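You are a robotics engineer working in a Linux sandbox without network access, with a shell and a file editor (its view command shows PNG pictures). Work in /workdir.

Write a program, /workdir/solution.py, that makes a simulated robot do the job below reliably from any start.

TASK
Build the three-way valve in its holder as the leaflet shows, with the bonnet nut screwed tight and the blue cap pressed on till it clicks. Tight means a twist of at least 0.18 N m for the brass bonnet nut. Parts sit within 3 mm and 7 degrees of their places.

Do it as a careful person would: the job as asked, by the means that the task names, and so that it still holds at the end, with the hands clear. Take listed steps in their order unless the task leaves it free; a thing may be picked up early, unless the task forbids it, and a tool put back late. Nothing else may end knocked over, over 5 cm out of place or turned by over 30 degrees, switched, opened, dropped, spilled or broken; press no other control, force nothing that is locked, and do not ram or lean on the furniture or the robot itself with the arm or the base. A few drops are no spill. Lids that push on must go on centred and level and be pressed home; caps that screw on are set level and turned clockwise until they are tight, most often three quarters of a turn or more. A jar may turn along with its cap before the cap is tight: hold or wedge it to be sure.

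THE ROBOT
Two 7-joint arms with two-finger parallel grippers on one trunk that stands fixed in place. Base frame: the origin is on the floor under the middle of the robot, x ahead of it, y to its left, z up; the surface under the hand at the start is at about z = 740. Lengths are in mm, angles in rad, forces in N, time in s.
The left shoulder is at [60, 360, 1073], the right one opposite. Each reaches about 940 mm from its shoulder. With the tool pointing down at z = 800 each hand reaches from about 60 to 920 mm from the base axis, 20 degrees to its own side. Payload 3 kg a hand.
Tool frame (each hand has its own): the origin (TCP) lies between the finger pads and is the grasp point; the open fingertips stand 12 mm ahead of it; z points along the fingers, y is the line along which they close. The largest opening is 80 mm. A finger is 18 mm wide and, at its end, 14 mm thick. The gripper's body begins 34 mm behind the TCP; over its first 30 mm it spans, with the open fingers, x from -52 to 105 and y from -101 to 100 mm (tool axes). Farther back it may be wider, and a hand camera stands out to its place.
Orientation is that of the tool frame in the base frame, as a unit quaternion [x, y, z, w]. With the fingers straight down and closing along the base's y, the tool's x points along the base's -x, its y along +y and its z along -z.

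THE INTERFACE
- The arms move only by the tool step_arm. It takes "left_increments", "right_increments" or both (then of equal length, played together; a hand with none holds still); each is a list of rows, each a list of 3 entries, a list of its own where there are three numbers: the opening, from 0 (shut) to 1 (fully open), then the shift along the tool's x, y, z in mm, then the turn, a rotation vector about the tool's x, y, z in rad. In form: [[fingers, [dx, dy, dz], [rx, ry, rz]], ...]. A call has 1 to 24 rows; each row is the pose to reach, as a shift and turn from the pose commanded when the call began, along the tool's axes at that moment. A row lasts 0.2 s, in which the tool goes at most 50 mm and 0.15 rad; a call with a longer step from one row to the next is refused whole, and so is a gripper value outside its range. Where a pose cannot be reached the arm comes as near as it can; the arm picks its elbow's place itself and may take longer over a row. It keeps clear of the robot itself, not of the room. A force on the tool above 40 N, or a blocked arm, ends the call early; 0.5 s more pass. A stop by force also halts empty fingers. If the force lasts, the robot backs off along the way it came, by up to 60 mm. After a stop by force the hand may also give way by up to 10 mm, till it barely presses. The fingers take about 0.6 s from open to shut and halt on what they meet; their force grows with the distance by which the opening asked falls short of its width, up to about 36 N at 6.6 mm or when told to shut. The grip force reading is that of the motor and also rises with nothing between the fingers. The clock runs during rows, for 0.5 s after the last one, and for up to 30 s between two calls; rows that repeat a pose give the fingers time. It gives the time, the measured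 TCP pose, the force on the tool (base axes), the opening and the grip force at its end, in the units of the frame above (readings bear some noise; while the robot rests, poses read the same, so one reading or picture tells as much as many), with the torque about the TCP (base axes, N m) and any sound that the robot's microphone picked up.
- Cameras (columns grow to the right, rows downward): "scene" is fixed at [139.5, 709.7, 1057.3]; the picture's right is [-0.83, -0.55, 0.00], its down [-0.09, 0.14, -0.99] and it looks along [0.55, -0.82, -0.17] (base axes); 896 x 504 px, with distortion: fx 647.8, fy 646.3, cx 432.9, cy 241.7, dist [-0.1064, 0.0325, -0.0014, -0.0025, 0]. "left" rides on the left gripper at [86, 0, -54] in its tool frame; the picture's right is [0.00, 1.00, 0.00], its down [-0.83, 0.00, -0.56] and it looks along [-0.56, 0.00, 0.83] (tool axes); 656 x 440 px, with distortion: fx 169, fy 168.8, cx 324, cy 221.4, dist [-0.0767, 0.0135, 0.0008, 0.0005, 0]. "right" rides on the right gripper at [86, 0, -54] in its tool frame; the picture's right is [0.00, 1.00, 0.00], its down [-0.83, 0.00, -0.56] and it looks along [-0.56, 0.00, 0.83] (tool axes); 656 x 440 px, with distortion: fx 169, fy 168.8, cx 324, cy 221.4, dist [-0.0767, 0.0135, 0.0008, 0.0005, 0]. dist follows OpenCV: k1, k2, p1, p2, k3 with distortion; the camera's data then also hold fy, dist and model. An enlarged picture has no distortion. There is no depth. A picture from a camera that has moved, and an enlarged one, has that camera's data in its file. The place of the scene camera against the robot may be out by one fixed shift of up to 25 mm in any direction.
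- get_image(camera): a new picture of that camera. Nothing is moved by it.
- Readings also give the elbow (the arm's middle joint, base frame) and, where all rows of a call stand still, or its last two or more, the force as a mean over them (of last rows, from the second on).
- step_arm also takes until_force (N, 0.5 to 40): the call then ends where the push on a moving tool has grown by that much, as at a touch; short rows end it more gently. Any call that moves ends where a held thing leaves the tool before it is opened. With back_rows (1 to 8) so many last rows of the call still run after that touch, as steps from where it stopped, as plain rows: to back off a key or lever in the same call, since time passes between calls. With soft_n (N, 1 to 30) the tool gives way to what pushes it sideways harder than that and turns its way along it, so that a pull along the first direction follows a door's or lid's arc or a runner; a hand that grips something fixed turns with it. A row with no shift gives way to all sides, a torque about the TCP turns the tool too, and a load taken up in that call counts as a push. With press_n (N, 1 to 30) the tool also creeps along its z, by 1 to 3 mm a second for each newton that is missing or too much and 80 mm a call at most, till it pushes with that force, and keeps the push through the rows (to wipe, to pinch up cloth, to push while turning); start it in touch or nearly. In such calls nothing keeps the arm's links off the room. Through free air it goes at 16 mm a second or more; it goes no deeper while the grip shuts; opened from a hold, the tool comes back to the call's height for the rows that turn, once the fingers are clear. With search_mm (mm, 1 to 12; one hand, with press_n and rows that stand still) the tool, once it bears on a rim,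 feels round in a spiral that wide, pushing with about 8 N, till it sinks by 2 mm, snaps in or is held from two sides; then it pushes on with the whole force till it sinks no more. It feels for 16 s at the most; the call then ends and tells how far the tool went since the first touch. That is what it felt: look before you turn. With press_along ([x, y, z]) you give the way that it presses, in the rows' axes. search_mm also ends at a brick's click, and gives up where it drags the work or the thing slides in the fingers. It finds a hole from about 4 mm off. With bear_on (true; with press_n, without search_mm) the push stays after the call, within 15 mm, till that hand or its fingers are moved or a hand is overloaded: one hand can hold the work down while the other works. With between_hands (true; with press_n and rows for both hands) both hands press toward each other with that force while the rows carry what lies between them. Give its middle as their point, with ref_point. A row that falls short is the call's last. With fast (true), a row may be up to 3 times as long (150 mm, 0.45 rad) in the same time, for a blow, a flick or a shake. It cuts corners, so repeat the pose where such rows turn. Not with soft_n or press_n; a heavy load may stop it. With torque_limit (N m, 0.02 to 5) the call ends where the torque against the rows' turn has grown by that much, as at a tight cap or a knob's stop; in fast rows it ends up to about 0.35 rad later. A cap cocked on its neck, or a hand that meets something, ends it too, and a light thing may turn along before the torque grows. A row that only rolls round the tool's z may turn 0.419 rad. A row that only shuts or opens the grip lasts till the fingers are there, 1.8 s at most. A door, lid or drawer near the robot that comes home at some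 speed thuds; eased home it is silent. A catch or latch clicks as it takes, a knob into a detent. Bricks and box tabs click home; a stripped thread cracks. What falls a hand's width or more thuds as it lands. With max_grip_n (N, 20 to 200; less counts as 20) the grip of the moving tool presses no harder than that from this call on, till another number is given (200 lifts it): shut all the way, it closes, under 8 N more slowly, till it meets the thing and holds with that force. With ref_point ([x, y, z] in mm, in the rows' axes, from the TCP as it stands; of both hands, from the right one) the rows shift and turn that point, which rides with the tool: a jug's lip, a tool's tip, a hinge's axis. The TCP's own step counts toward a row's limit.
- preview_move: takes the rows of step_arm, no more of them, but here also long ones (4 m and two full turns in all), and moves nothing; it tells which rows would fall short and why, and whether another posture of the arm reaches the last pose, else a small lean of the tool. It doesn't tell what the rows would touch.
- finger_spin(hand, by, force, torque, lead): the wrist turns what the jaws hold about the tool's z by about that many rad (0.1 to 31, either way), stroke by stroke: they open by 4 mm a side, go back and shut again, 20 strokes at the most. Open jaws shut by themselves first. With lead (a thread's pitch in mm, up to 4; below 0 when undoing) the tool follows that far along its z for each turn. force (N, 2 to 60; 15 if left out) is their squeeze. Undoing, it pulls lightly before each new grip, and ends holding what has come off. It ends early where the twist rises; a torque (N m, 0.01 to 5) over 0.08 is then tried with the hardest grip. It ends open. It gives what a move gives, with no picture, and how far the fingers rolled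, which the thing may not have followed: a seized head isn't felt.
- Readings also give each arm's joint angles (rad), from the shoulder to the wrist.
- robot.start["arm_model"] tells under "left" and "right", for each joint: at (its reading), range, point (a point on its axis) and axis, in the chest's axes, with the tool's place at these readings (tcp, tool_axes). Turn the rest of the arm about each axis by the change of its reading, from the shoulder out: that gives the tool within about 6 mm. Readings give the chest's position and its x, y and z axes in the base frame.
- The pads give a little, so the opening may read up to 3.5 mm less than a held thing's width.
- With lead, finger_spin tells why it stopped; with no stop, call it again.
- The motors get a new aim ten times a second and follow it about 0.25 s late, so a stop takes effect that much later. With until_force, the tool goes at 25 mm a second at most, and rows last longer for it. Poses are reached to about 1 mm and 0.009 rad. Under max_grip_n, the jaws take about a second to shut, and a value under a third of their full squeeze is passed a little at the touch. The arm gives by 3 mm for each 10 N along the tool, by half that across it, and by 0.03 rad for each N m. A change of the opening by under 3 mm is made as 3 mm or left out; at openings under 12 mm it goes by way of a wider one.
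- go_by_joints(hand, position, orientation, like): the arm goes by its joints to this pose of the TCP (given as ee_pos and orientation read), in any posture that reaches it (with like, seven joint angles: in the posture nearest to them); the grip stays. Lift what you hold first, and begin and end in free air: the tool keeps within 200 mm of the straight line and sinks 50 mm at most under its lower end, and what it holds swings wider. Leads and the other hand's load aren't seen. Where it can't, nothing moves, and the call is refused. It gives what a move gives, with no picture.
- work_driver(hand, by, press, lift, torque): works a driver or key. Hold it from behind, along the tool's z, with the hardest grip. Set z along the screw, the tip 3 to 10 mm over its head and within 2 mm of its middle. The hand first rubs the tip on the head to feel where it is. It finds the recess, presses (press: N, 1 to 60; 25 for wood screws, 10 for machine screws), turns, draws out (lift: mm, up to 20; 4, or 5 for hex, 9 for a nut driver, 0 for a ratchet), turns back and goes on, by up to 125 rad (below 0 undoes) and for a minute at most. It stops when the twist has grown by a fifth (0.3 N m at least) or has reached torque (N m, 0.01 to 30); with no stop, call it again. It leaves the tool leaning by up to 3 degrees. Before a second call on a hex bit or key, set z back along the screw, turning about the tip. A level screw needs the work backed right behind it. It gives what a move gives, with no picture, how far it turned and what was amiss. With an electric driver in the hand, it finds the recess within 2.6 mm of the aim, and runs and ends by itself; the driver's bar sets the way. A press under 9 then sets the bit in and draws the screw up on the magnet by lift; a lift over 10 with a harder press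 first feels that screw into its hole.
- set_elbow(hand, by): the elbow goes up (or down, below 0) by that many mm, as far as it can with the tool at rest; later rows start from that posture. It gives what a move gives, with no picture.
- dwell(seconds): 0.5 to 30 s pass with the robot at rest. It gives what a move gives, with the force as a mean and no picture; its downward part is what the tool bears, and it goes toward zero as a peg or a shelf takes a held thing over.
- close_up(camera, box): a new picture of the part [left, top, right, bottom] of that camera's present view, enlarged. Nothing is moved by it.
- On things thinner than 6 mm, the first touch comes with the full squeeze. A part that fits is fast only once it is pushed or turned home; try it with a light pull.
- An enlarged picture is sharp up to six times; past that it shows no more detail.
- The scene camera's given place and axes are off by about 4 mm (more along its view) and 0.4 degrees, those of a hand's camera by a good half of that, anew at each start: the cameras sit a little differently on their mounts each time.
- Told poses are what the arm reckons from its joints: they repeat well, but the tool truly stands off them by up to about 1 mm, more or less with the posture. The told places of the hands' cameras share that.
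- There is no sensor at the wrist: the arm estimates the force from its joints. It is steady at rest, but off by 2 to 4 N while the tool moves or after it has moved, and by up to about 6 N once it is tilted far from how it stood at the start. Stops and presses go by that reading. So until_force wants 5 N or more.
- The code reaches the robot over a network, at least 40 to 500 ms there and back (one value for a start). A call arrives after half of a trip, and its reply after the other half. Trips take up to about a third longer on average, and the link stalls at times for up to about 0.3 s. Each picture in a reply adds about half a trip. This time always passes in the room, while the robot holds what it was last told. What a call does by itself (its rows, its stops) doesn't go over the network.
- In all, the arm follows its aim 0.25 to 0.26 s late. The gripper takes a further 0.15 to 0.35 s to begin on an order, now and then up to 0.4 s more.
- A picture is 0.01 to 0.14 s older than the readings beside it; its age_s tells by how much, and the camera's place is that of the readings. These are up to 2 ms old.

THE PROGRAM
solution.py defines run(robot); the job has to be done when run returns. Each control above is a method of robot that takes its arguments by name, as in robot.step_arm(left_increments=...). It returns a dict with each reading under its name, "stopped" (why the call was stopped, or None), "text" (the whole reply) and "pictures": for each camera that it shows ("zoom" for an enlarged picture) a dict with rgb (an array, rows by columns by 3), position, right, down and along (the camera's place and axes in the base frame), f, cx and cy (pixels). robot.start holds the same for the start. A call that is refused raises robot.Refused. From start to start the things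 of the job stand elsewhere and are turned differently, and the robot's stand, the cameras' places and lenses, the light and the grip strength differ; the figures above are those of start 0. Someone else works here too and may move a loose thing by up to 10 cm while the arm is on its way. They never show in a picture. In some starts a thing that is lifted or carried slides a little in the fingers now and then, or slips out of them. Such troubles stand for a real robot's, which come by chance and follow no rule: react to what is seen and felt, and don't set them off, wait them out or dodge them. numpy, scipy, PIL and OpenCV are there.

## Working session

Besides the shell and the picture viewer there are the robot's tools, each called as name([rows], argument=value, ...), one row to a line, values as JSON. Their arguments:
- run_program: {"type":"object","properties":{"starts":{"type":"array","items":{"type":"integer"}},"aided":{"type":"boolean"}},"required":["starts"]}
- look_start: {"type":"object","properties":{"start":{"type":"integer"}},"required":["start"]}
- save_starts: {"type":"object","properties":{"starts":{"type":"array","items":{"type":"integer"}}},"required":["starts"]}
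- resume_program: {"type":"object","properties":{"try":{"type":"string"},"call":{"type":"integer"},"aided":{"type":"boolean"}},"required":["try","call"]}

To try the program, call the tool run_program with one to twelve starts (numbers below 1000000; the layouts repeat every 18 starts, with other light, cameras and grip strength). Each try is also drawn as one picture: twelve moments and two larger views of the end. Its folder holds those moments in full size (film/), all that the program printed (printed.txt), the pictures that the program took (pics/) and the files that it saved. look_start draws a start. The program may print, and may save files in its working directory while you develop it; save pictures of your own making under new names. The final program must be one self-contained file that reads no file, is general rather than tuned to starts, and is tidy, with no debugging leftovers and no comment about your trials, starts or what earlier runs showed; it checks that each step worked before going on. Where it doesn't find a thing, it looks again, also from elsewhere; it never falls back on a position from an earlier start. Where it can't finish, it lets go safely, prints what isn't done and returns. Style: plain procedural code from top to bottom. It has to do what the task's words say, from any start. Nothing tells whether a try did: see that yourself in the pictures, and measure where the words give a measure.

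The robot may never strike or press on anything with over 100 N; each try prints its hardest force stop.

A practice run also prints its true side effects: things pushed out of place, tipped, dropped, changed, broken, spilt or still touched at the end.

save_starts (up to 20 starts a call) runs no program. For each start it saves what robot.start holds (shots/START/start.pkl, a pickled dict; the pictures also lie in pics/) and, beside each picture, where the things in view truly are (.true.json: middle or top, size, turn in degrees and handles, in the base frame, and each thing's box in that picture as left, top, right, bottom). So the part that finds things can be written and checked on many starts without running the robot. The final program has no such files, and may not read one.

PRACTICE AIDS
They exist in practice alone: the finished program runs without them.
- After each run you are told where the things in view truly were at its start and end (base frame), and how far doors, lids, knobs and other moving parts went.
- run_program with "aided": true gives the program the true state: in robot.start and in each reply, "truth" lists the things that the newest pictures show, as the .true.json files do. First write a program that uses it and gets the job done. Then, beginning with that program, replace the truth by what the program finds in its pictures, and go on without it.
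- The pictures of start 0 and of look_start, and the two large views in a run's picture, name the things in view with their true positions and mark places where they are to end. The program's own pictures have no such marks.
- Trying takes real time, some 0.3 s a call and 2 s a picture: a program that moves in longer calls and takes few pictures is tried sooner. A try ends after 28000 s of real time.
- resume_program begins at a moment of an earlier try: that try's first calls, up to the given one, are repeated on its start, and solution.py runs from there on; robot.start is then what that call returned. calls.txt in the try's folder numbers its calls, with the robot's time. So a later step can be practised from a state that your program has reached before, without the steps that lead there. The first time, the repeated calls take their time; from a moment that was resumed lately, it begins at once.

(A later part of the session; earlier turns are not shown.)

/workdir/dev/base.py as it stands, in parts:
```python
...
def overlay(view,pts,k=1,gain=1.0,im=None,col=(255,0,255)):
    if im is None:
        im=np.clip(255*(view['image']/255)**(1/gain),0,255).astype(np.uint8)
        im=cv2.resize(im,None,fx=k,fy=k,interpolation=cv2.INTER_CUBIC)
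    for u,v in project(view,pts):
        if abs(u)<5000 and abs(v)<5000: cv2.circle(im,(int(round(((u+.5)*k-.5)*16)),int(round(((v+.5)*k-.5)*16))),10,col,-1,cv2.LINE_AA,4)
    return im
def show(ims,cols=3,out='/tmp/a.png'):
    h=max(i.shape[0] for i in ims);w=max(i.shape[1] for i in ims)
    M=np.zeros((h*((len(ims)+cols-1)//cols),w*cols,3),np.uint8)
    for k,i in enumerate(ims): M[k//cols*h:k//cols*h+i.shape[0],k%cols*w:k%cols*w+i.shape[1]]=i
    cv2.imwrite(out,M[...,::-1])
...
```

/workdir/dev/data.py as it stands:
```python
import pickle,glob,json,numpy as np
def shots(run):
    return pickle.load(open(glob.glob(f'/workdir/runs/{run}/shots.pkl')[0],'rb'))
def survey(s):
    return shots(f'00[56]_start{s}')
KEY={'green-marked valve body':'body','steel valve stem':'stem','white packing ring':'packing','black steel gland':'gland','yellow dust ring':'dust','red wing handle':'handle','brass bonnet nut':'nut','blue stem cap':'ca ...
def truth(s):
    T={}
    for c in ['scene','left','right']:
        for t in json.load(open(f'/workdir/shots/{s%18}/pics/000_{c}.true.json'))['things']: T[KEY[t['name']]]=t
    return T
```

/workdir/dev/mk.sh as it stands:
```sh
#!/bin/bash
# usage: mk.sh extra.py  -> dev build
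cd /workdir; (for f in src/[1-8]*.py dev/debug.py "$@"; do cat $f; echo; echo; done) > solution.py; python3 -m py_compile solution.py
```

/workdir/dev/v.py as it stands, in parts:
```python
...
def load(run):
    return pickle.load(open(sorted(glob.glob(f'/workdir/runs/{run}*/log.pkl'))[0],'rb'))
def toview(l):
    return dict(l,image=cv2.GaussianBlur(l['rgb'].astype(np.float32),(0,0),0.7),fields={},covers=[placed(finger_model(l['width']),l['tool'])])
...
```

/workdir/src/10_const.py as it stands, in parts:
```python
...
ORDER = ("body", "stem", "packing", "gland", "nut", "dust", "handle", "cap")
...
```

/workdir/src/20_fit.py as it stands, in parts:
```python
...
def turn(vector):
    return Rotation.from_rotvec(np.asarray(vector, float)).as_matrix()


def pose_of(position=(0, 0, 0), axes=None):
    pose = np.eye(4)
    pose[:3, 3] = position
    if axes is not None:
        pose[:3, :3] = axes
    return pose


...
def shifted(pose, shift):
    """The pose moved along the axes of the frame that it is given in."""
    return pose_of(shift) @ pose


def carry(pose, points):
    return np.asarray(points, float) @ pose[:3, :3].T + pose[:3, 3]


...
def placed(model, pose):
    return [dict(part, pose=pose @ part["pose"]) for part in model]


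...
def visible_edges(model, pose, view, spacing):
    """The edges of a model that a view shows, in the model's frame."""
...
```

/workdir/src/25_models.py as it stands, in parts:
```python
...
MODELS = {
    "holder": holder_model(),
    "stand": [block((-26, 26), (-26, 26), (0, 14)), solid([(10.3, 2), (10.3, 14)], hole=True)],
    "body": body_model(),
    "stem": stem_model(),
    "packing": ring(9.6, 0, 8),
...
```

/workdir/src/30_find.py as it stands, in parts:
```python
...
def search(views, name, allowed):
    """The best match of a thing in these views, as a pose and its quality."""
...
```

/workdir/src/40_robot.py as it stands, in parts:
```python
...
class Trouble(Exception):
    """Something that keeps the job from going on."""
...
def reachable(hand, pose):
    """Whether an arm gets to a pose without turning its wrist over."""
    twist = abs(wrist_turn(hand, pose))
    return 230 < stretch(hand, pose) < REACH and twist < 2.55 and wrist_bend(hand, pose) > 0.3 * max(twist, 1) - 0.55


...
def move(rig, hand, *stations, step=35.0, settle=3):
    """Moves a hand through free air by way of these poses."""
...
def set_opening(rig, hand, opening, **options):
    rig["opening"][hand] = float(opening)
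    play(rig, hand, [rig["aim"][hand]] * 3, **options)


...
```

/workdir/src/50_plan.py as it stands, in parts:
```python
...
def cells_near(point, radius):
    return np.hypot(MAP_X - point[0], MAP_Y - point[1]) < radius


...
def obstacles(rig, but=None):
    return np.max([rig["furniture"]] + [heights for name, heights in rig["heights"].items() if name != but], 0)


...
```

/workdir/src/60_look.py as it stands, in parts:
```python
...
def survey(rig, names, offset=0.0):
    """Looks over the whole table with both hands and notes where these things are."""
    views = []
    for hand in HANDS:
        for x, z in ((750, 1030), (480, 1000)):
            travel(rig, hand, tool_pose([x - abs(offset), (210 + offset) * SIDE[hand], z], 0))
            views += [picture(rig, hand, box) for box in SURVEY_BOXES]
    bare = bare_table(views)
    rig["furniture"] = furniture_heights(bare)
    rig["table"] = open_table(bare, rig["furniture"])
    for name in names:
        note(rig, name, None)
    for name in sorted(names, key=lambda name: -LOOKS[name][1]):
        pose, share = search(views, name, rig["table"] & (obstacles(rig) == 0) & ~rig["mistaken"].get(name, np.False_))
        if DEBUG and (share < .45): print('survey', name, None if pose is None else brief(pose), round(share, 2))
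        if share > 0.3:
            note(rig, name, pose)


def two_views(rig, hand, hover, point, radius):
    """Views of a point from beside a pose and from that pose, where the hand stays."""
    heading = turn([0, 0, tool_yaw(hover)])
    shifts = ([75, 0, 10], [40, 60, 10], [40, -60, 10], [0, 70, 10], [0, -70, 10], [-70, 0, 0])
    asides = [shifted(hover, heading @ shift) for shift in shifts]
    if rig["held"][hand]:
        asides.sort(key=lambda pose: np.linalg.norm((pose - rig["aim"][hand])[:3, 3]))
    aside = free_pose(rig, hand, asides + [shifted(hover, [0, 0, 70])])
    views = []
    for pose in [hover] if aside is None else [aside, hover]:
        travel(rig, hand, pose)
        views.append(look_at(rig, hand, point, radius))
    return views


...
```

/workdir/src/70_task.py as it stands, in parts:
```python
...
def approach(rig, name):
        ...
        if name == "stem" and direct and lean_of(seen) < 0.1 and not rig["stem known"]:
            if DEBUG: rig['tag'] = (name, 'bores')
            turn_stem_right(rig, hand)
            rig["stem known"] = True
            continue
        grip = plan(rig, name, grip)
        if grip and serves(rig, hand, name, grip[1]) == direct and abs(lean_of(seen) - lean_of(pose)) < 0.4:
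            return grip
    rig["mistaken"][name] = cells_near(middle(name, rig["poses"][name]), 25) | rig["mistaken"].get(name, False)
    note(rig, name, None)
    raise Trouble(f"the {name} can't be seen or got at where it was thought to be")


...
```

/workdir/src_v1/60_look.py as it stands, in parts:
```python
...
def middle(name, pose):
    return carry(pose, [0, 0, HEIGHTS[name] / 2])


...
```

```bash
cd /workdir; grep -A14 "t[0-9]* dust" runs/023_start20/printed.txt | cut -c1-170 | head -50; echo; grep -B3 -A6 "Mishap" runs/023_start23/printed.txt | cut -c1-170; echo; grep -h -B4 -A7 "searched nut" runs/023_start24/printed.txt runs/023_start21/printed.txt| cut -c1-250
```

```text
t569 dust right direct tilt 0 yaw 160 table [ 641.7 -105.5  740.1] yaw 0.0 lean 0.0 0.41
Mishap: the dust can't be seen or got at where it was thought to be.
  rests [(0, 0.82), (92, 0.24)]
t611 dust right direct tilt 0 yaw 10 table [ 649.7 -164.4  740.3] yaw -0.0 lean 0.0 0.77
  SLIP dust after 5.9 s moved [-80.  76. 147.]
  t626 r  [569.5, -88.7, 900.0] F [-0.3, -0.4, 0.0] w 0.0 ['heard: thud', 'stopped in row 3 (right hand): the held thing left the tool']
Mishap: the dust has slipped out of the hand.
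  rests [(0, 0.81), (86, 0.25)]
t663 dust right direct tilt 0 yaw 20 table [ 678.3 -105.7  739.6] yaw -0.0 lean 0.0 0.76
  valve [548.8 -81.5 739.4] yaw -90.0 lean 0.0 0.77
  built stem [ 0.  -0.2 47.7] yaw -1.1 lean 0.3 0.7
  held dust [ 0.3 -0.  13.1] same [ 0.  -0.1 13.1] 0.93 slid [-0.2 -0.1 13.2] [-0.  -0.2 -0. ] 0.93
  t688 r {'until_force': 9} [550.0, -80.0, 847.1] F [-0.9, -1.2, 1.2] w 23.0 ['stopped in row 21 (right hand): touch']
  lowered dust short -0.3 off [0.3 0.1]
  valve [548.9 -81.5 739.4] yaw -90.1 lean 0.0 0.74
  on valve dust [ 0.  -0.3  0.2] yaw -0.0 lean 0.1 [0.71]
  rests [(0, 0.78), (180, 0.35), (165, 0.34), (94, 0.25), (91, 0.25)]
t714 handle left direct tilt 0 yaw -68 table [ 520.5 -217.8  740.6] yaw 112.3 lean 0.0 0.73
  valve [549.4 -79.5 739.7] yaw -89.9 lean 0.0 0.77
  built stem [ 0.1 -0.2 47.7] yaw -1.3 lean 0.3 0.6
  held handle [ 0.4  0.  13. ] same [-0.1 -0.1 13. ] 0.67 slid [-0.2 -0.1 13. ] [-0.  -0.  -0.2] 0.69
  t751 l {'until_force': 9} [551.2, -80.2, 855.4] F [-0.8, 0.8, -0.2] w 20.5 ['stopped in row 17 (left hand): touch']
  lowered handle short 0.1 off [ 1.4 -0.2]

  on valve nut [-0.3 -0.5  0.7] yaw 2.3 lean 0.3 [0.88]
  rests [(0, 0.41), (89, 0.17)]
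t572 dust right direct tilt 0 yaw 0 table [ 723.1 -268.5  740.2] yaw 0.0 lean 0.0 0.36
Mishap: the dust can't be seen or got at where it was thought to be.
  rests [(0, 0.82), (90, 0.2)]
t616 dust right direct tilt 0 yaw 10 table [ 773.6 -268.7  740.8] yaw 0.0 lean 0.0 0.77
  valve [ 651.5 -130.4  739.1] yaw -90.1 lean 0.0 0.7
  built stem [-0.3  0.1 47.6] yaw 0.4 lean 0.1 0.74
  held dust [ 0.5 -0.  13.3] same [ 0.7 -0.1 13.4] 0.79 slid [-0.3 -0.  14.1] [ 0.  -0.5 -0. ] 0.92
  t644 r {'until_force': 9} [651.1, -130.1, 848.4] F [-0.7, -1.2, 0.0] w 22.7 ['stopped in row 21 (right hand): touch']

  held nut [ 0.5  0.  21.2] same [ 0.2 -0.  21.2] 0.77 slid [ 0.5 -0.  21. ] [0.  0.6 0.1] 0.8
  t360 r {'until_force': 9} [551.2, -77.2, 845.0] F [-1.3, -0.4, 0.6] w 33.5 ['stopped in row 3 (right hand): touch']
  lowered nut short 6.3 off [0.8 0.8]
  t377 r {'press_n': 9, 'search_mm': 3} [550.1, -81.0, 841.5] F [-0.7, 0.0, 0.2] w 33.5 ['the right tool went since the first touch: [-1.1, -3.5, -3.5]', 'stopped in row 4 (right hand): it sank and bears again, or is held from two sides']
  searched nut short 2.8 off [-0.3 -3. ]
  spin [548.5, -82.3, 840.3] ['fingers rolled: 12.008', 'strokes: 5']
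  spin [550.1, -81.5, 839.7] ['fingers rolled: 7.138', 'strokes: 5', 'stopped: the twist at the wrist rose to the torque asked for']
  spin [550.3, -81.4, 839.7] ['fingers rolled: 0.017', 'strokes: 2', 'stopped: the twist at the wrist rose to the torque asked for']
  valve [551.6 -79.6 739.4] yaw -90.0 lean 0.0 0.59
  on valve nut [1.4 0.1 0.4] yaw 31.8 lean 0.1 [0.89]
  rests [(0, 0.84), (93, 0.28)]
t512 dust left direct tilt 0 yaw -40 table [471.3  28.2 740.4] yaw 0.0 lean 0.0 0.79
--
  held nut [ 0.1 -0.  20.5] same [ 0.3 -0.1 20.6] 0.76 slid [-0.  -0.1 20.8] [-0.1  0.5 -0. ] 0.82
  t583 r {'until_force': 9} [651.2, -130.3, 842.2] F [-2.6, -0.3, 1.0] w 33.6 ['stopped in row 5 (right hand): touch']
  lowered nut short 4.1 off [ 0.8 -0.1]
  t592 r {'press_n': 9, 'search_mm': 3} [652.8, -129.1, 838.6] F [-0.8, -1.6, 0.8] w 33.6 ['the right tool went since the first touch: [1.6, 1.1, -3.7]', 'stopped in row 4 (right hand): it sank and bears again, or is held from two sides']
  searched nut short 0.5 off [2.4 1.1]
  spin [651.3, -130.0, 834.5] ['fingers rolled: 12.008', 'strokes: 5']
  spin [650.3, -129.9, 834.2] ['fingers rolled: 6.912', 'strokes: 5', 'stopped: the twist at the wrist rose to the torque asked for']
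  spin [653.0, -130.1, 834.4] ['fingers rolled: 0.017', 'strokes: 2', 'stopped: the twist at the wrist rose to the torque asked for']
  valve [ 651.4 -129.4  739. ] yaw -90.0 lean 0.0 0.6
  on valve nut [ 0.2 -0.   0.8] yaw 6.0 lean 0.4 [0.89]
  rests [(0, 0.86), (88, 0.22)]
t721 dust right direct tilt 0 yaw 0 table [ 597.4 -354.   740.6] yaw 0.0 lean 0.0 0.81
```

```bash
cd /workdir; grep -h -B12 "searched nut" runs/023_start24/printed.txt | cut -c1-150 | head -12; echo; grep -h "built stem" runs/023*/printed.txt runs/020*/printed.txt | awk '{print}' | cut -c14-70 | paste - - - - - - | cut -c1-260; grep -h "lowered" runs/023*/printed.txt runs/020*/printed.txt | awk '{a[$2]=a[$2]" "$4} END{for(k in a) print k, a[k]}'
```

```text
  t306 l {'until_force': 9} [550.7, -79.6, 834.3] F [-2.3, -0.2, -0.9] w 24.7 ['stopped in row 5 (left hand): touch']
  lowered gland short 0.3 off [ 1.2 -0.7]
  valve [550.3 -80.7 739.5] yaw -90.0 lean 0.0 0.69
  on valve gland [0.2 0.  0.3] yaw 0.0 lean 0.1 [0.83]
  rests [(0, 0.88), (180, 0.54), (89, 0.34)]
t329 nut right direct tilt 0 yaw 63 table [ 590.8 -213.1  741. ] yaw 33.4 lean 0.0 0.83
  valve [551.6 -79.6 739.4] yaw -90.1 lean 0.0 0.66
  built stem [-1.6 -0.7 47.7] yaw -0.2 lean 0.4 0.63
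  held nut [ 0.5  0.  21.2] same [ 0.2 -0.  21.2] 0.77 slid [ 0.5 -0.  21. ] [0.  0.6 0.1] 0.8
  t360 r {'until_force': 9} [551.2, -77.2, 845.0] F [-1.3, -0.4, 0.6] w 33.5 ['stopped in row 3 (right hand): touch']
  lowered nut short 6.3 off [0.8 0.8]
  t377 r {'press_n': 9, 'search_mm': 3} [550.1, -81.0, 841.5] F [-0.7, 0.0, 0.2] w 33.5 ['the right tool went since the first touch: [-1.1, -3.5, -3.5

[-0.3 -0.7 47.6] yaw -0.8 lean 0.4 0.68	[-0.3 -0.7 47.7] yaw -0.8 lean 0.3 0.7	[-0.5 -0.7 47.7] yaw -0.6 lean 0.3 0.61	[-0.5 -0.6 47.7] yaw -0.5 lean 0.4 0.3	[-0.4 -0.5 47.7] yaw -0.8 lean 0.5 0.66	[-0.3 -0.5 47.7] yaw -0.6 lean 0.5 0.62
[ 0.  -0.3 47.6] yaw -0.1 lean 0.2 0.71	[ 0.  -0.3 47.7] yaw -0.0 lean 0.3 0.7	[ 0.1 -0.2 47.7] yaw -0.0 lean 0.4 0.65	[ 0.  -0.2 47.7] yaw -1.1 lean 0.3 0.7	[ 0.1 -0.2 47.7] yaw -1.3 lean 0.3 0.6	[ 0.1 -0.2 47.7] yaw -1.2 lean 0.3 0.41
[ 0.4 -0.5 47.6] yaw -0.3 lean 0.2 0.8	[ 0.3 -0.2 47.6] yaw -0.5 lean 0.2 0.68	[ 0.2 -0.4 47.6] yaw -0.6 lean 0.0 0.67	[ 0.4 -0.3 47.6] yaw -0.8 lean 0.1 0.62	[ 0.4 -0.2 47.6] yaw -1.0 lean 0.2 0.55	[ 0.5 -0.2 47.6] yaw -1.0 lean 0.2 0.51
[ 0.4  0.2 47.6] yaw 0.1 lean 0.3 0.68	[ 0.3  0.1 47.6] yaw 0.3 lean 0.3 0.61	[ 0.4  0.3 47.7] yaw 0.3 lean 0.3 0.58	[ 0.7  0.1 47.7] yaw -0.3 lean 0.1 0.71	[ 0.6  0.  47.7] yaw -0.7 lean 0.0 0.7	[ 0.5 -0.  47.7] yaw -0.6 lean 0.0 0.56
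[-0.4  0.1 47.6] yaw 1.1 lean 0.2 0.7	[-0.1  0.2 47.6] yaw 1.1 lean 0.3 0.58	[-0.1  0.2 47.6] yaw 1.1 lean 0.4 0.56	[-0.3  0.1 47.6] yaw 0.4 lean 0.1 0.74	[-0.3  0.1 47.6] yaw 0.0 lean 0.1 0.67	[-0.3  0.  47.6] yaw -0.2 lean 0.1 0.57
[-1.6 -0.9 47.6] yaw -0.6 lean 0.2 0.72	[-1.6 -0.9 47.6] yaw -0.2 lean 0.2 0.62	[-1.6 -0.7 47.7] yaw -0.2 lean 0.4 0.63	[-1.5 -0.5 47.7] yaw -0.2 lean 0.5 0.37	[-1.3 -0.5 47.7] yaw -0.6 lean 0.6 0.67	[-1.3 -0.5 47.7] yaw -0.6 lean 0.7 0.66
[-1.2  0.  47.6] yaw -0.1 lean 0.1 0.6	[-0.9  0.2 47.6] yaw -0.2 lean 0.3 0.66	[-0.9  0.2 47.7] yaw -0.4 lean 0.2 0.72	[-0.7  0.3 47.7] yaw -0.6 lean 0.4 0.57	[-0.7  0.1 47.7] yaw -1.1 lean 0.4 0.65	[-0.7  0.1 47.7] yaw -1.2 lean 0.4 0.54
[ 0.3  1.6 47.6] yaw 0.3 lean 0.1 0.7	[ 0.2  1.6 47.7] yaw 0.4 lean 0.1 0.74	[ 0.2  1.6 47.7] yaw 0.2 lean 0.1 0.58	[ 0.4  1.6 47.7] yaw -0.2 lean 0.1 0.42	[ 0.4  1.5 47.7] yaw -0.5 lean 0.2 0.4	[ 0.5  1.4 47.7] yaw -0.7 lean 0.4 0.62
gland  -0.1 0.2 0.1 -6.0 0.1 0.3 0.1 -0.2
cap  -0.5 -1.7 -1.8 -6.0 -1.5 -1.7 -0.3 -0.7
nut  5.1 3.4 4.1 3.0 3.6 6.3 -0.3 -0.1
packing  -0.5 -0.3 -0.0 0.5 1.4 0.5 -0.5 -0.5
body  6.4 0.4 5.6 0.3 0.1 6.9 0.5 0.4
dust  0.1 -0.3 19.2 -0.5 0.2 -0.1 0.3 0.2
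handle  10.7 0.1 0.2 0.7 10.8 0.2 -0.3 11.2
stem  -0.2 1.8 -6.0 -0.2 -0.4 -0.5 1.5 -0.2
```

```bash
cd /workdir; cat dev/v.py dev/base.py; grep -h "valve\|built\|lowered" runs/023_start24/printed.txt | cut -c1-100 | head -16
```

```text
# usage: v.py run cols scale filter...   (filter: substring of tag, or ids)
from base import *
def load(run):
    return pickle.load(open(sorted(glob.glob(f'/workdir/runs/{run}*/log.pkl'))[0],'rb'))
def toview(l):
    return dict(l,image=cv2.GaussianBlur(l['rgb'].astype(np.float32),(0,0),0.7),fields={},covers=[placed(finger_model(l['width']),l['tool'])])
if __name__=='__main__':
    L=load(sys.argv[1])['views'];k=float(sys.argv[3]);ims=[]
    for i,l in enumerate(L):
        t=' '.join(map(str,l['tag'] or ()))
        if any(f==str(i) or (not f.isdigit() and f in t) for f in sys.argv[4:]):
            im=cv2.resize(np.clip(255*(l['rgb']/255)**.75,0,255).astype(np.uint8),None,fx=k,fy=k,interpolation=cv2.INTER_AREA)
            cv2.putText(im,f'{i} {t} t{l["t"]:.0f}',(4,14),0,.5,(255,255,0),1);ims.append(im)
    show(ims,int(sys.argv[2]))
import sys;sys.path.insert(0,'/workdir/dev')
from data import *
DEBUG=False
for f in sorted(glob.glob('/workdir/src/[1-8]*.py')): exec(compile(open(f).read(),f,'exec'))
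np.set_printoptions(precision=3,suppress=True,linewidth=170)
_a=np.radians(34.25)
MOUNT=pose_of([85.3,0,-55],np.array([[0,1,0],[-np.cos(_a),0,-np.sin(_a)],[-np.sin(_a),0,np.cos(_a)]]).T)
def told(z):
    C=np.stack([z['right'],z['down'],z['along']],1)
    return pose_of(z['position'],Rotation.from_matrix(C).as_matrix())
def mkview(z,pose,covers=()):
    return dict(pose=pose,f=z['f'],centre=np.array([z['cx'],z['cy']]),image=cv2.GaussianBlur(z['rgb'].astype(np.float32),(0,0),0.7),covers=list(covers),rgb=z["rgb"],fields={})
def overlay(view,pts,k=1,gain=1.0,im=None,col=(255,0,255)):
    if im is None:
        im=np.clip(255*(view['image']/255)**(1/gain),0,255).astype(np.uint8)
        im=cv2.resize(im,None,fx=k,fy=k,interpolation=cv2.INTER_CUBIC)
    for u,v in project(view,pts):
        if abs(u)<5000 and abs(v)<5000: cv2.circle(im,(int(round(((u+.5)*k-.5)*16)),int(round(((v+.5)*k-.5)*16))),10,col,-1,cv2.LINE_AA,4)
    return im
def show(ims,cols=3,out='/tmp/a.png'):
    h=max(i.shape[0] for i in ims);w=max(i.shape[1] for i in ims)
    M=np.zeros((h*((len(ims)+cols-1)//cols),w*cols,3),np.uint8)
    for k,i in enumerate(ims): M[k//cols*h:k//cols*h+i.shape[0],k%cols*w:k%cols*w+i.shape[1]]=i
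    cv2.imwrite(out,M[...,::-1])
def views_of(S,C,f):
    return [dict(mkview(z,told(z)@C[h]),hand=h,tag=t,r=r) for h,z,r,t in S if f(h,t)]
def ray(v,uv):
    d=v['pose'][:3,:3]@np.r_[(np.array(uv)-v['centre'])/v['f'],1];return v['pose'][:3,3],unit(d)
def onz(v,uv,z):
    o,d=ray(v,uv);return o+d*(z-o[2])/d[2]
def true_pose(n,t):
    c=t['centre'];P=upright(c[0],c[1],740,np.radians(t['yaw']))
    return P@upright(0,12,0) if n=='body' else P
  valve [551.6 -79.9 739.5] yaw -90.1 lean 0.0 0.83
  lowered body short 6.9 off [-0.2  0.7]
  valve [551.3 -79.9 739.7] yaw -90.0 lean 0.0 0.79
  on valve body [-0.5 -0.6  0.3] yaw 0.3 lean 0.3 [0.73]
  valve [550.3 -80.7 739.1] yaw -89.9 lean 0.0 0.8
  built body [-0.6 -0.7 30.8] yaw 0.5 lean 0.3 0.72
  lowered stem short -0.5 off [ 0.7 -0.1]
  valve [550.2 -80.5 739.7] yaw -90.0 lean 0.0 0.71
  on valve stem [-0.7 -0.4  0.9] yaw -0.6 lean 0.2 [0.78]
  valve [550.1 -80.4 739.5] yaw -89.9 lean 0.0 0.78
  built stem [-1.6 -0.9 47.6] yaw -0.6 lean 0.2 0.72
  lowered packing short 0.5 off [ 0.5 -0.3]
  valve [550.1 -80.6 739.3] yaw -89.9 lean 0.0 0.76
  on valve packing [0.1 0.1 0.1] yaw -0.0 lean 0.1 [0.78]
  valve [550.5 -80.6 739.3] yaw -89.9 lean 0.0 0.79
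  built stem [-1.6 -0.9 47.6] yaw -0.2 lean 0.2 0.62
```

```bash
cd /workdir/dev; cat > m1.py <<'E'
from v import *
L=load('023_start24')['views']
ims=[]
for tag in (('packing','valve'),('nut','valve')):
    ids=[i for i,l in enumerate(L) if l['tag']==tag]
    for i in ids:
        l=L[i];v=toview(l);P=L[ids[-1]+1]['poses']
        im=None
        for n,c in (('holder',(0,255,255)),('body',(255,255,0)),('stem',(255,0,255))):
            vv=dict(v,covers=v['covers']+[placed(MODELS[m],P[m]) for m in ('holder','body','stem') if m!=n])
            im=overlay(v,carry(P[n],visible_edges(MODELS[n],P[n],vv,2.0)[0]),1.2,1.3,im,c)
        ims.append(im)
show(ims,2)
E
python3 m1.py
```

```text
(no output)
```

View /tmp/a.png

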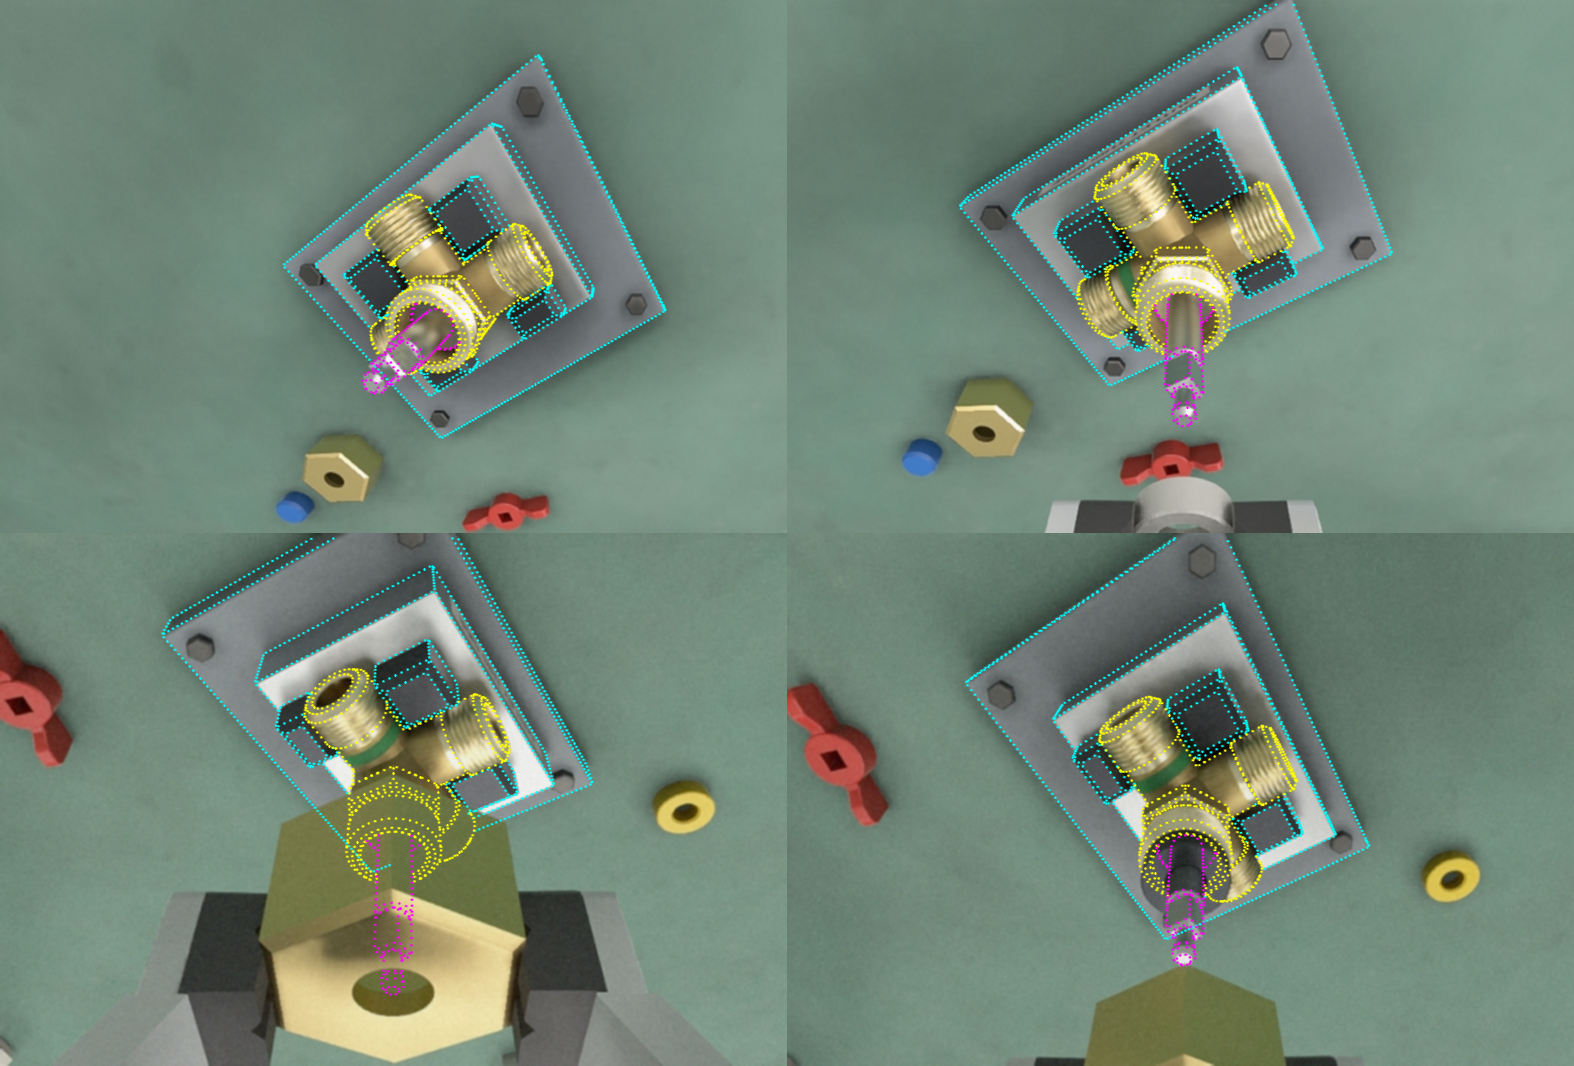

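```bash
cd /workdir; python3 - <<'E'
def sub(p,a,b):
    p='/workdir/src/'+p;s=open(p).read();assert s.count(a)==1,(p,a,s.count(a));open(p,'w').write(s.replace(a,b))
sub('60_look.py','''    shifts = ([75, 0, 10], [40, 60, 10], [40, -60, 10], [0, 70, 10], [0, -70, 10], [-70, 0, 0])
''','''    shifts = ([75, 0, 10], [40, 60, 10], [40, -60, 10], [0, 70, 10], [0, -70, 10])
''')
sub('60_look.py','''asides + [shifted(hover, [0, 0, 70])])''','''asides + [shifted(hover, heading @ shift) for shift in ([-70, 0, 0], [0, 0, 70])])''')
sub('60_look.py','''        pose, share = search(views, name, rig["table"] & (obstacles(rig) == 0) & ~rig["mistaken"].get(name, np.False_))
''','''        trusted = rig["mistaken"].get(name, 0) < 2
        pose, share = search(views, name, rig["table"] & (obstacles(rig) == 0) & trusted)
''')
sub('70_task.py','''cells_near(middle(name, rig["poses"][name]), 25) | rig["mistaken"].get(name, False)''','''rig["mistaken"].get(name, 0) + cells_near(middle(name, rig["poses"][name]), 25)''')
E
cat > dev/x_drop.py <<'E'
plain_carry = carry_to_valve
RNG = np.random.default_rng()
DROPS = {n: 1 for n in ORDER}
def carry_to_valve(rig, hand, name):
    if DROPS.get(name):
        DROPS[name] -= 1
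        pose = rig["aim"][hand]
        h = RNG.uniform(40, 110); a = RNG.uniform(0.5, 0.8)
        up = shifted(pose, [0, 0, h])
        move(rig, hand, up, settle=0)
        opts = [up @ pose_of(axes=turn(v)) for v in ([0, -a * .8, 0], [0, a, 0])]
        goal = next((g for g in opts if reachable(hand, g)), up)
        move(rig, hand, goal)
        rig["held"][hand] = None
        set_opening(rig, hand, 80)
        move(rig, hand, up)
        print('NOTE dropped', name, 'from', goal[:3, 3].round(), round(a, 2))
        raise Trouble("injected drop")
    return plain_carry(rig, hand, name)
E
dev/mk.sh dev/x_drop.py
```

```text
(no output)
```

run_program(starts=[25,27,29])

```text
start 25: the program ran to its end; ended at 682 s after 250 calls; force stops 0; side effects: none; picture: runs/024_start25/film.png
truly, at the start (base frame, mm): green-marked valve body middle [734.0, 22.0, 765.0], turned -56.0 degrees; steel valve stem middle [652.0, 269.0, 778.0], turned -172.0 degrees; white packing ring middle [723.0, 251.0, 744.0], turned -74.0 degrees; black steel gland middle [554.0, 186.0, 746.0], turned 164.0 degrees; yellow dust ring middle [523.0, -40.0, 744.0], turned -149.0 degrees; red wing handle middle [796.0, -114.0, 748.0], turned -47.0 degrees; brass bonnet nut middle [486.0, 77.0, 751.0], turned -39.0 degrees; blue stem cap middle [687.0, -78.0, 746.0], turned 168.0 degrees; plug stand middle [650.0, 350.0, 747.0], turned -90.0 degrees
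truly, at the end (base frame, mm): green-marked valve body middle [788.0, -12.0, 766.0], turned -18.0 degrees; steel valve stem middle [652.0, 269.0, 778.0], turned -172.0 degrees; white packing ring middle [723.0, 251.0, 744.0], turned -74.0 degrees; black steel gland middle [554.0, 186.0, 746.0], turned 164.0 degrees; yellow dust ring middle [523.0, -40.0, 744.0], turned -149.0 degrees; red wing handle middle [798.0, -122.0, 748.0], turned -27.0 degrees; brass bonnet nut middle [486.0, 77.0, 751.0], turned -39.0 degrees; blue stem cap middle [687.0, -78.0, 746.0], turned 168.0 degrees; plug stand middle [650.0, 350.0, 747.0], turned -90.0 degrees
                                                                                                                                                                                                                                                                                                                                                                                                                                                                                                                                                                                                                                                                                                                                                                                                                                                                                                                                                                                                                                                                                                                                                                                                                                                                                                                                                                                                                                                                                                                                                                                                                                                                                                                                                                                                              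                                                                                                                                                                                                                                                                                                                                                                                                                                                                                                                                                                                                                                                                                                                                                                                    =

start 27: the program ran to its end; ended at 818 s after 302 calls; force stops 0; side effects: none; picture: runs/024_start27/film.png
truly, at the start (base frame, mm): green-marked valve body middle [467.0, -130.0, 765.0], turned -27.0 degrees; steel valve stem middle [840.0, 94.0, 778.0], turned 49.0 degrees; white packing ring middle [783.0, -36.0, 744.0], turned 90.0 degrees; black steel gland middle [819.0, -111.0, 746.0], turned 8.0 degrees; yellow dust ring middle [581.0, -214.0, 744.0], turned 59.0 degrees; red wing handle middle [678.0, -235.0, 748.0], turned -125.0 degrees; brass bonnet nut middle [739.0, 75.0, 751.0], turned 42.0 degrees; blue stem cap middle [835.0, -237.0, 746.0], turned -44.0 degrees; plug stand middle [700.0, 200.0, 747.0], turned -90.0 degrees
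truly, at the end (base frame, mm): green-marked valve body middle [421.0, -28.0, 766.0], turned -137.0 degrees; steel valve stem middle [801.0, 191.0, 778.0], turned 48.0 degrees; white packing ring middle [641.0, 92.0, 744.0], turned 90.0 degrees; black steel gland middle [780.0, -149.0, 746.0], turned 8.0 degrees; yellow dust ring middle [534.0, -157.0, 744.0], turned 41.0 degrees; red wing handle middle [678.0, -235.0, 748.0], turned -125.0 degrees; brass bonnet nut middle [739.0, 75.0, 751.0], turned 42.0 degrees; blue stem cap middle [835.0, -237.0, 746.0], turned -44.0 degrees; plug stand middle [700.0, 200.0, 747.0], turned -90.0 degrees
                                                                                                                                                                                                                                                                                                                                                                                                                                                                                                                                                                                                                                                                                                                                                                                                                                                                                                                                                                                                                                                                                                                                                                                                                                                                                                                                                                                                                                                                                                                                                                                                                                                                                                                                                                                                                  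                                                                                                                                                                                                                                                                                                                                                                                                                                                                                                                                                                                                                                                                                                                                                                                =

start 29: the program ran to its end; ended at 661 s after 231 calls; force stops 0; side effects: none; picture: runs/024_start29/film.png
truly, at the start (base frame, mm): green-marked valve body middle [730.0, 168.0, 765.0], turned -22.0 degrees; steel valve stem middle [528.0, 138.0, 778.0], turned 20.0 degrees; white packing ring middle [424.0, 37.0, 744.0], turned 121.0 degrees; black steel gland middle [693.0, -35.0, 746.0], turned 146.0 degrees; yellow dust ring middle [744.0, 24.0, 744.0], turned 169.0 degrees; red wing handle middle [629.0, -183.0, 748.0], turned -64.0 degrees; brass bonnet nut middle [462.0, -313.0, 751.0], turned 124.0 degrees; blue stem cap middle [430.0, -93.0, 746.0], turned -163.0 degrees; plug stand middle [600.0, 250.0, 747.0], turned -90.0 degrees; leaflet middle [919.0, -39.0, 873.0], turned -90.0 degrees; parts bin middle [910.0, -510.0, 802.0], turned -90.0 degrees
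truly, at the end (base frame, mm): green-marked valve body middle [818.0, 215.0, 758.0], turned -31.0 degrees; steel valve stem middle [528.0, 138.0, 778.0], turned 20.0 degrees; white packing ring middle [424.0, 37.0, 744.0], turned 121.0 degrees; black steel gland middle [693.0, -35.0, 746.0], turned 146.0 degrees; yellow dust ring middle [744.0, 24.0, 744.0], turned 169.0 degrees; red wing handle middle [629.0, -183.0, 748.0], turned -64.0 degrees; brass bonnet nut middle [462.0, -313.0, 751.0], turned 124.0 degrees; blue stem cap middle [430.0, -93.0, 746.0], turned -163.0 degrees; plug stand middle [600.0, 250.0, 747.0], turned -90.0 degrees
                                                                                                                                                                                                                                                                                                                                                                                                                                                                                                                                                                                                                                                                                                                                                                                                                                                                                                                                                                                                                                                                                                                                                                                                                                                                                                                                                                                                                                                                                                                                                                                                                                                                                                                                                                                                                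                                                                                                                                                                                                                                                                                                                                                                                                                                                                                                                                                                                                                                                                                                                                                                                  =
```

```bash
cd /workdir; for s in 25 27 29; do echo == $s; grep -A26 "NOTE dropped body" runs/024_start$s/printed.txt | cut -c1-150 | head -24; done
```

```text
== 25
NOTE dropped body from [743.  29. 869.] 0.62
Mishap: injected drop.
    body (0, 0) [784. -16.] [784.2 -25.1 739.8] 0.42
    body (0, 0) [486.  76.] [482.8  89.5 740. ] 0.11
    body (0, 0) [516. -46.] [503.9 -58.6 740. ] 0.07
Mishap: the body can't be seen or got at where it was thought to be.
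    body (0, 0) [784. -16.] [784.1 -25.  740. ] 0.41
    body (0, 0) [486.  76.] [481.   88.9 740. ] 0.12
    body (0, 0) [516. -44.] [505.6 -56.7 740. ] 0.07
Mishap: the body can't be seen or got at where it was thought to be.
    body (0, 0) [486.  76.] [483.3  89.4 740. ] 0.13
  rests [(0, 0.99), (0, 1.24), (0, 0.99), (0, 0.89), (90, 0.88), (90, 0.71), (89, 0.61), (91, 0.79)]
t246 body right FETCH tilt 20 yaw 10 table [784.  -26.3 739.9] yaw 160.9 lean 0.0 0.4
Mishap: the body can't be seen or got at where it was thought to be.
    body (0, 0) [486.  78.] [483.1  89.7 740. ] 0.12
    body (0, 0) [766. -22.] [780.1 -25.3 739.9] 0.29
    body (0, 0) [796.  14.] [783.1  19.  740. ] 0.19
    body (0, 0) [516. -46.] [503.3 -58.2 740. ] 0.09
    body (-90, 90) [486.  78.] [469.7  94.2 755.9] 0.15
    body (-90, 90) [766. -22.] [794.3 -27.4 755.8] 0.38
    body (-90, 90) [796.  14.] [822.1  40.  755.9] 0.21
    body (-90, 90) [516. -46.] [537.1  -9.7 755.9] 0.14
survey body [794.3 -27.4 755.8] yaw 68.5 lean 90.5 0.38
  J5 right [0.545, 0.7, 0.14, 1.698, -1.159, 0.922, -1.014] [657.5, -9.1, 856.2]
== 27
NOTE dropped body from [ 472. -119.  899.] 0.53
Mishap: injected drop.
    body (0, 0) [736.  72.] [733.   79.5 740. ] 0.16
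  rests [(0, 1.35), (0, 0.98), (0, 1.05), (0, 1.0), (90, 0.74), (90, 0.85), (91, 0.73), (92, 1.33)]
t269 body right direct tilt 0 yaw 60 table [ 600.4 -284.5  740.3] yaw 29.9 lean 0.0 0.41
Mishap: the body can't be seen or got at where it was thought to be.
    body (0, 0) [736.  72.] [733.1  79.3 740. ] 0.17
  rests [(0, 1.37), (0, 0.98), (0, 1.04), (0, 0.98), (91, 0.73), (90, 0.91), (90, 0.73), (90, 1.29)]
t340 body right direct tilt 0 yaw 60 table [ 601.2 -284.1  739.8] yaw 30.1 lean 0.0 0.44
  valve [649.6 -81.8 739.4] yaw -90.1 lean 0.0 0.84
  held body [ 0.5  0.1 43.6] same [ 0.1  0.4 43.6] 0.33 slid [-14.6   0.2  47. ] [-0.1 -8.8  0.3] 0.45
  t387 r {'until_force': 9} [647.3, -74.7, 830.4] F [0.6, -0.7, 0.4] w 24.7 ['stopped in row 8 (right hand): touch']
  lowered body short 11.7 off [0.7 0.3]
  t404 r {'press_n': 9, 'search_mm': 3} [646.9, -74.0, 826.1] F [2.9, -4.6, 5.4] w 23.2 ['the right tool went since the first touch: [-0.8, 0.3, -3.6]
  searched body short 7.4 off [0.3 1. ]
  valve [649.5 -81.8 739.9] yaw -90.2 lean 0.0 0.81
  held body [-14.6   0.2  47. ] same [-14.5   0.2  47. ] 0.34 slid [-37.3   0.1  47.8] [ -0.  -19.5   0.7] 0.35
  t418 r {'until_force': 9} [647.4, -75.6, 826.6] F [2.2, -0.8, -0.6] w 23.2 ['stopped in row 11 (right hand): touch']
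  lowered body short 7.4 off [ 1.  -0.5]
  t435 r {'press_n': 9, 'search_mm': 3} [649.8, -72.9, 826.7] F [-0.6, -1.1, 6.7] w 23.2 ['the right tool went since the first touch: [2.4, 2.0, 0.5]'
  searched body short 7.5 off [3.4 2.2]
  valve [649.3 -81.9 739.5] yaw -90.2 lean 0.0 0.81
  held body [-14.5   0.2  47. ] same [-14.3   0.   47. ] 0.34 slid [-37.2   0.1  47.8] [  0.  -19.5   0.4] 0.34
  t449 r {'until_force': 9} [647.1, -75.3, 826.6] F [0.6, -0.4, -1.3] w 23.2 ['stopped in row 10 (right hand): touch']
== 29
NOTE dropped body from [735. 179. 898.] 0.54
Mishap: injected drop.
    body (0, 0) [818. 216.] [819.2 210.1 740. ] 0.35
    body (0, 0) [ 462. -312.] [ 453.9 -298.6  740. ] 0.23
    body (0, 0) [738.  24.] [737.3  37.6 740. ] 0.08
    body (-90, 90) [818. 216.] [800.5 217.5 755.9] 0.34
    body (-90, 90) [ 462. -312.] [ 440.7 -303.3  755.9] 0.17
    body (-90, 90) [738.  24.] [725.7  58.4 755.8] 0.09
survey body [819.2 210.1 740. ] yaw 57.6 lean 0.0 0.35
  rests [(0, 0.95), (0, 0.88), (0, 0.95), (0, 0.87), (90, 0.92), (91, 1.04), (90, 0.94), (89, 0.97)]
t173 body left direct tilt 0 yaw -32 table [835.4 201.8 755.9] yaw 49.6 lean 91.2 0.25
Mishap: the body can't be seen or got at where it was thought to be.
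    body (0, 0) [818. 216.] [810.6 212.4 740. ] 0.36
    body (0, 0) [ 460. -312.] [ 453.7 -298.4  740. ] 0.22
    body (0, 0) [738.  24.] [737.7  37.1 740. ] 0.09
    body (-90, 90) [818. 216.] [800.3 217.2 755.9] 0.35
    body (-90, 90) [ 460. -312.] [ 460.3 -289.1  755.9] 0.16
    body (-90, 90) [738.  24.] [726.8  58.1 755.9] 0.1
survey body [810.6 212.4 740. ] yaw 80.2 lean 0.0 0.36
  rests [(0, 0.96), (0, 0.89), (0, 0.87), (0, 0.73), (91, 0.63), (91, 0.84), (90, 0.93), (90, 0.85)]
t264 body left direct tilt 0 yaw -10 table [801.7 221.2 740.3] yaw 11.3 lean 0.0 0.25
Mishap: the body can't be seen or got at where it was thought to be.
    body (0, 0) [ 462. -312.] [ 453.8 -298.5  740. ] 0.25
    body (0, 0) [832. 226.] [823.3 238.7 740. ] 0.29
```

```bash
cd /workdir/dev; python3 - <<'E'
from v import *
ims=[]
for s in (25,27,29):
    L=load(f'024_start{s}')['views']
    ids=[i for i,l in enumerate(L) if l['tag']==('body','table')]
    # near views only
    ids=[i for i in ids if L[i]['tool'][2,3]<900]
    print(s,[(i,round(L[i]['t'])) for i in ids])
    for i in ids[2:4] if s!=29 else ids[2:4]:
        im=np.clip(255*(L[i]['rgb']/255)**.75,0,255).astype(np.uint8);cv2.putText(im,f'{s} {i}',(4,14),0,.5,(255,255,0),1);ims.append(im)
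show(ims,2)
E
```

```text
25 [(22, 68), (23, 70), (73, 244), (74, 246), (91, 331), (92, 333), (109, 418), (110, 420), (127, 508), (128, 510), (145, 582), (146, 584), (163, 657), (164, 660)]
27 [(34, 177), (35, 179), (53, 266), (54, 269), (71, 338), (72, 340), (84, 494), (85, 496), (102, 580), (103, 582), (106, 636), (107, 638), (124, 706), (125, 709), (142, 780), (143, 783)]
29 [(22, 73), (23, 76), (41, 171), (42, 173), (59, 261), (60, 264), (125, 506), (126, 509), (159, 640), (160, 643)]
```

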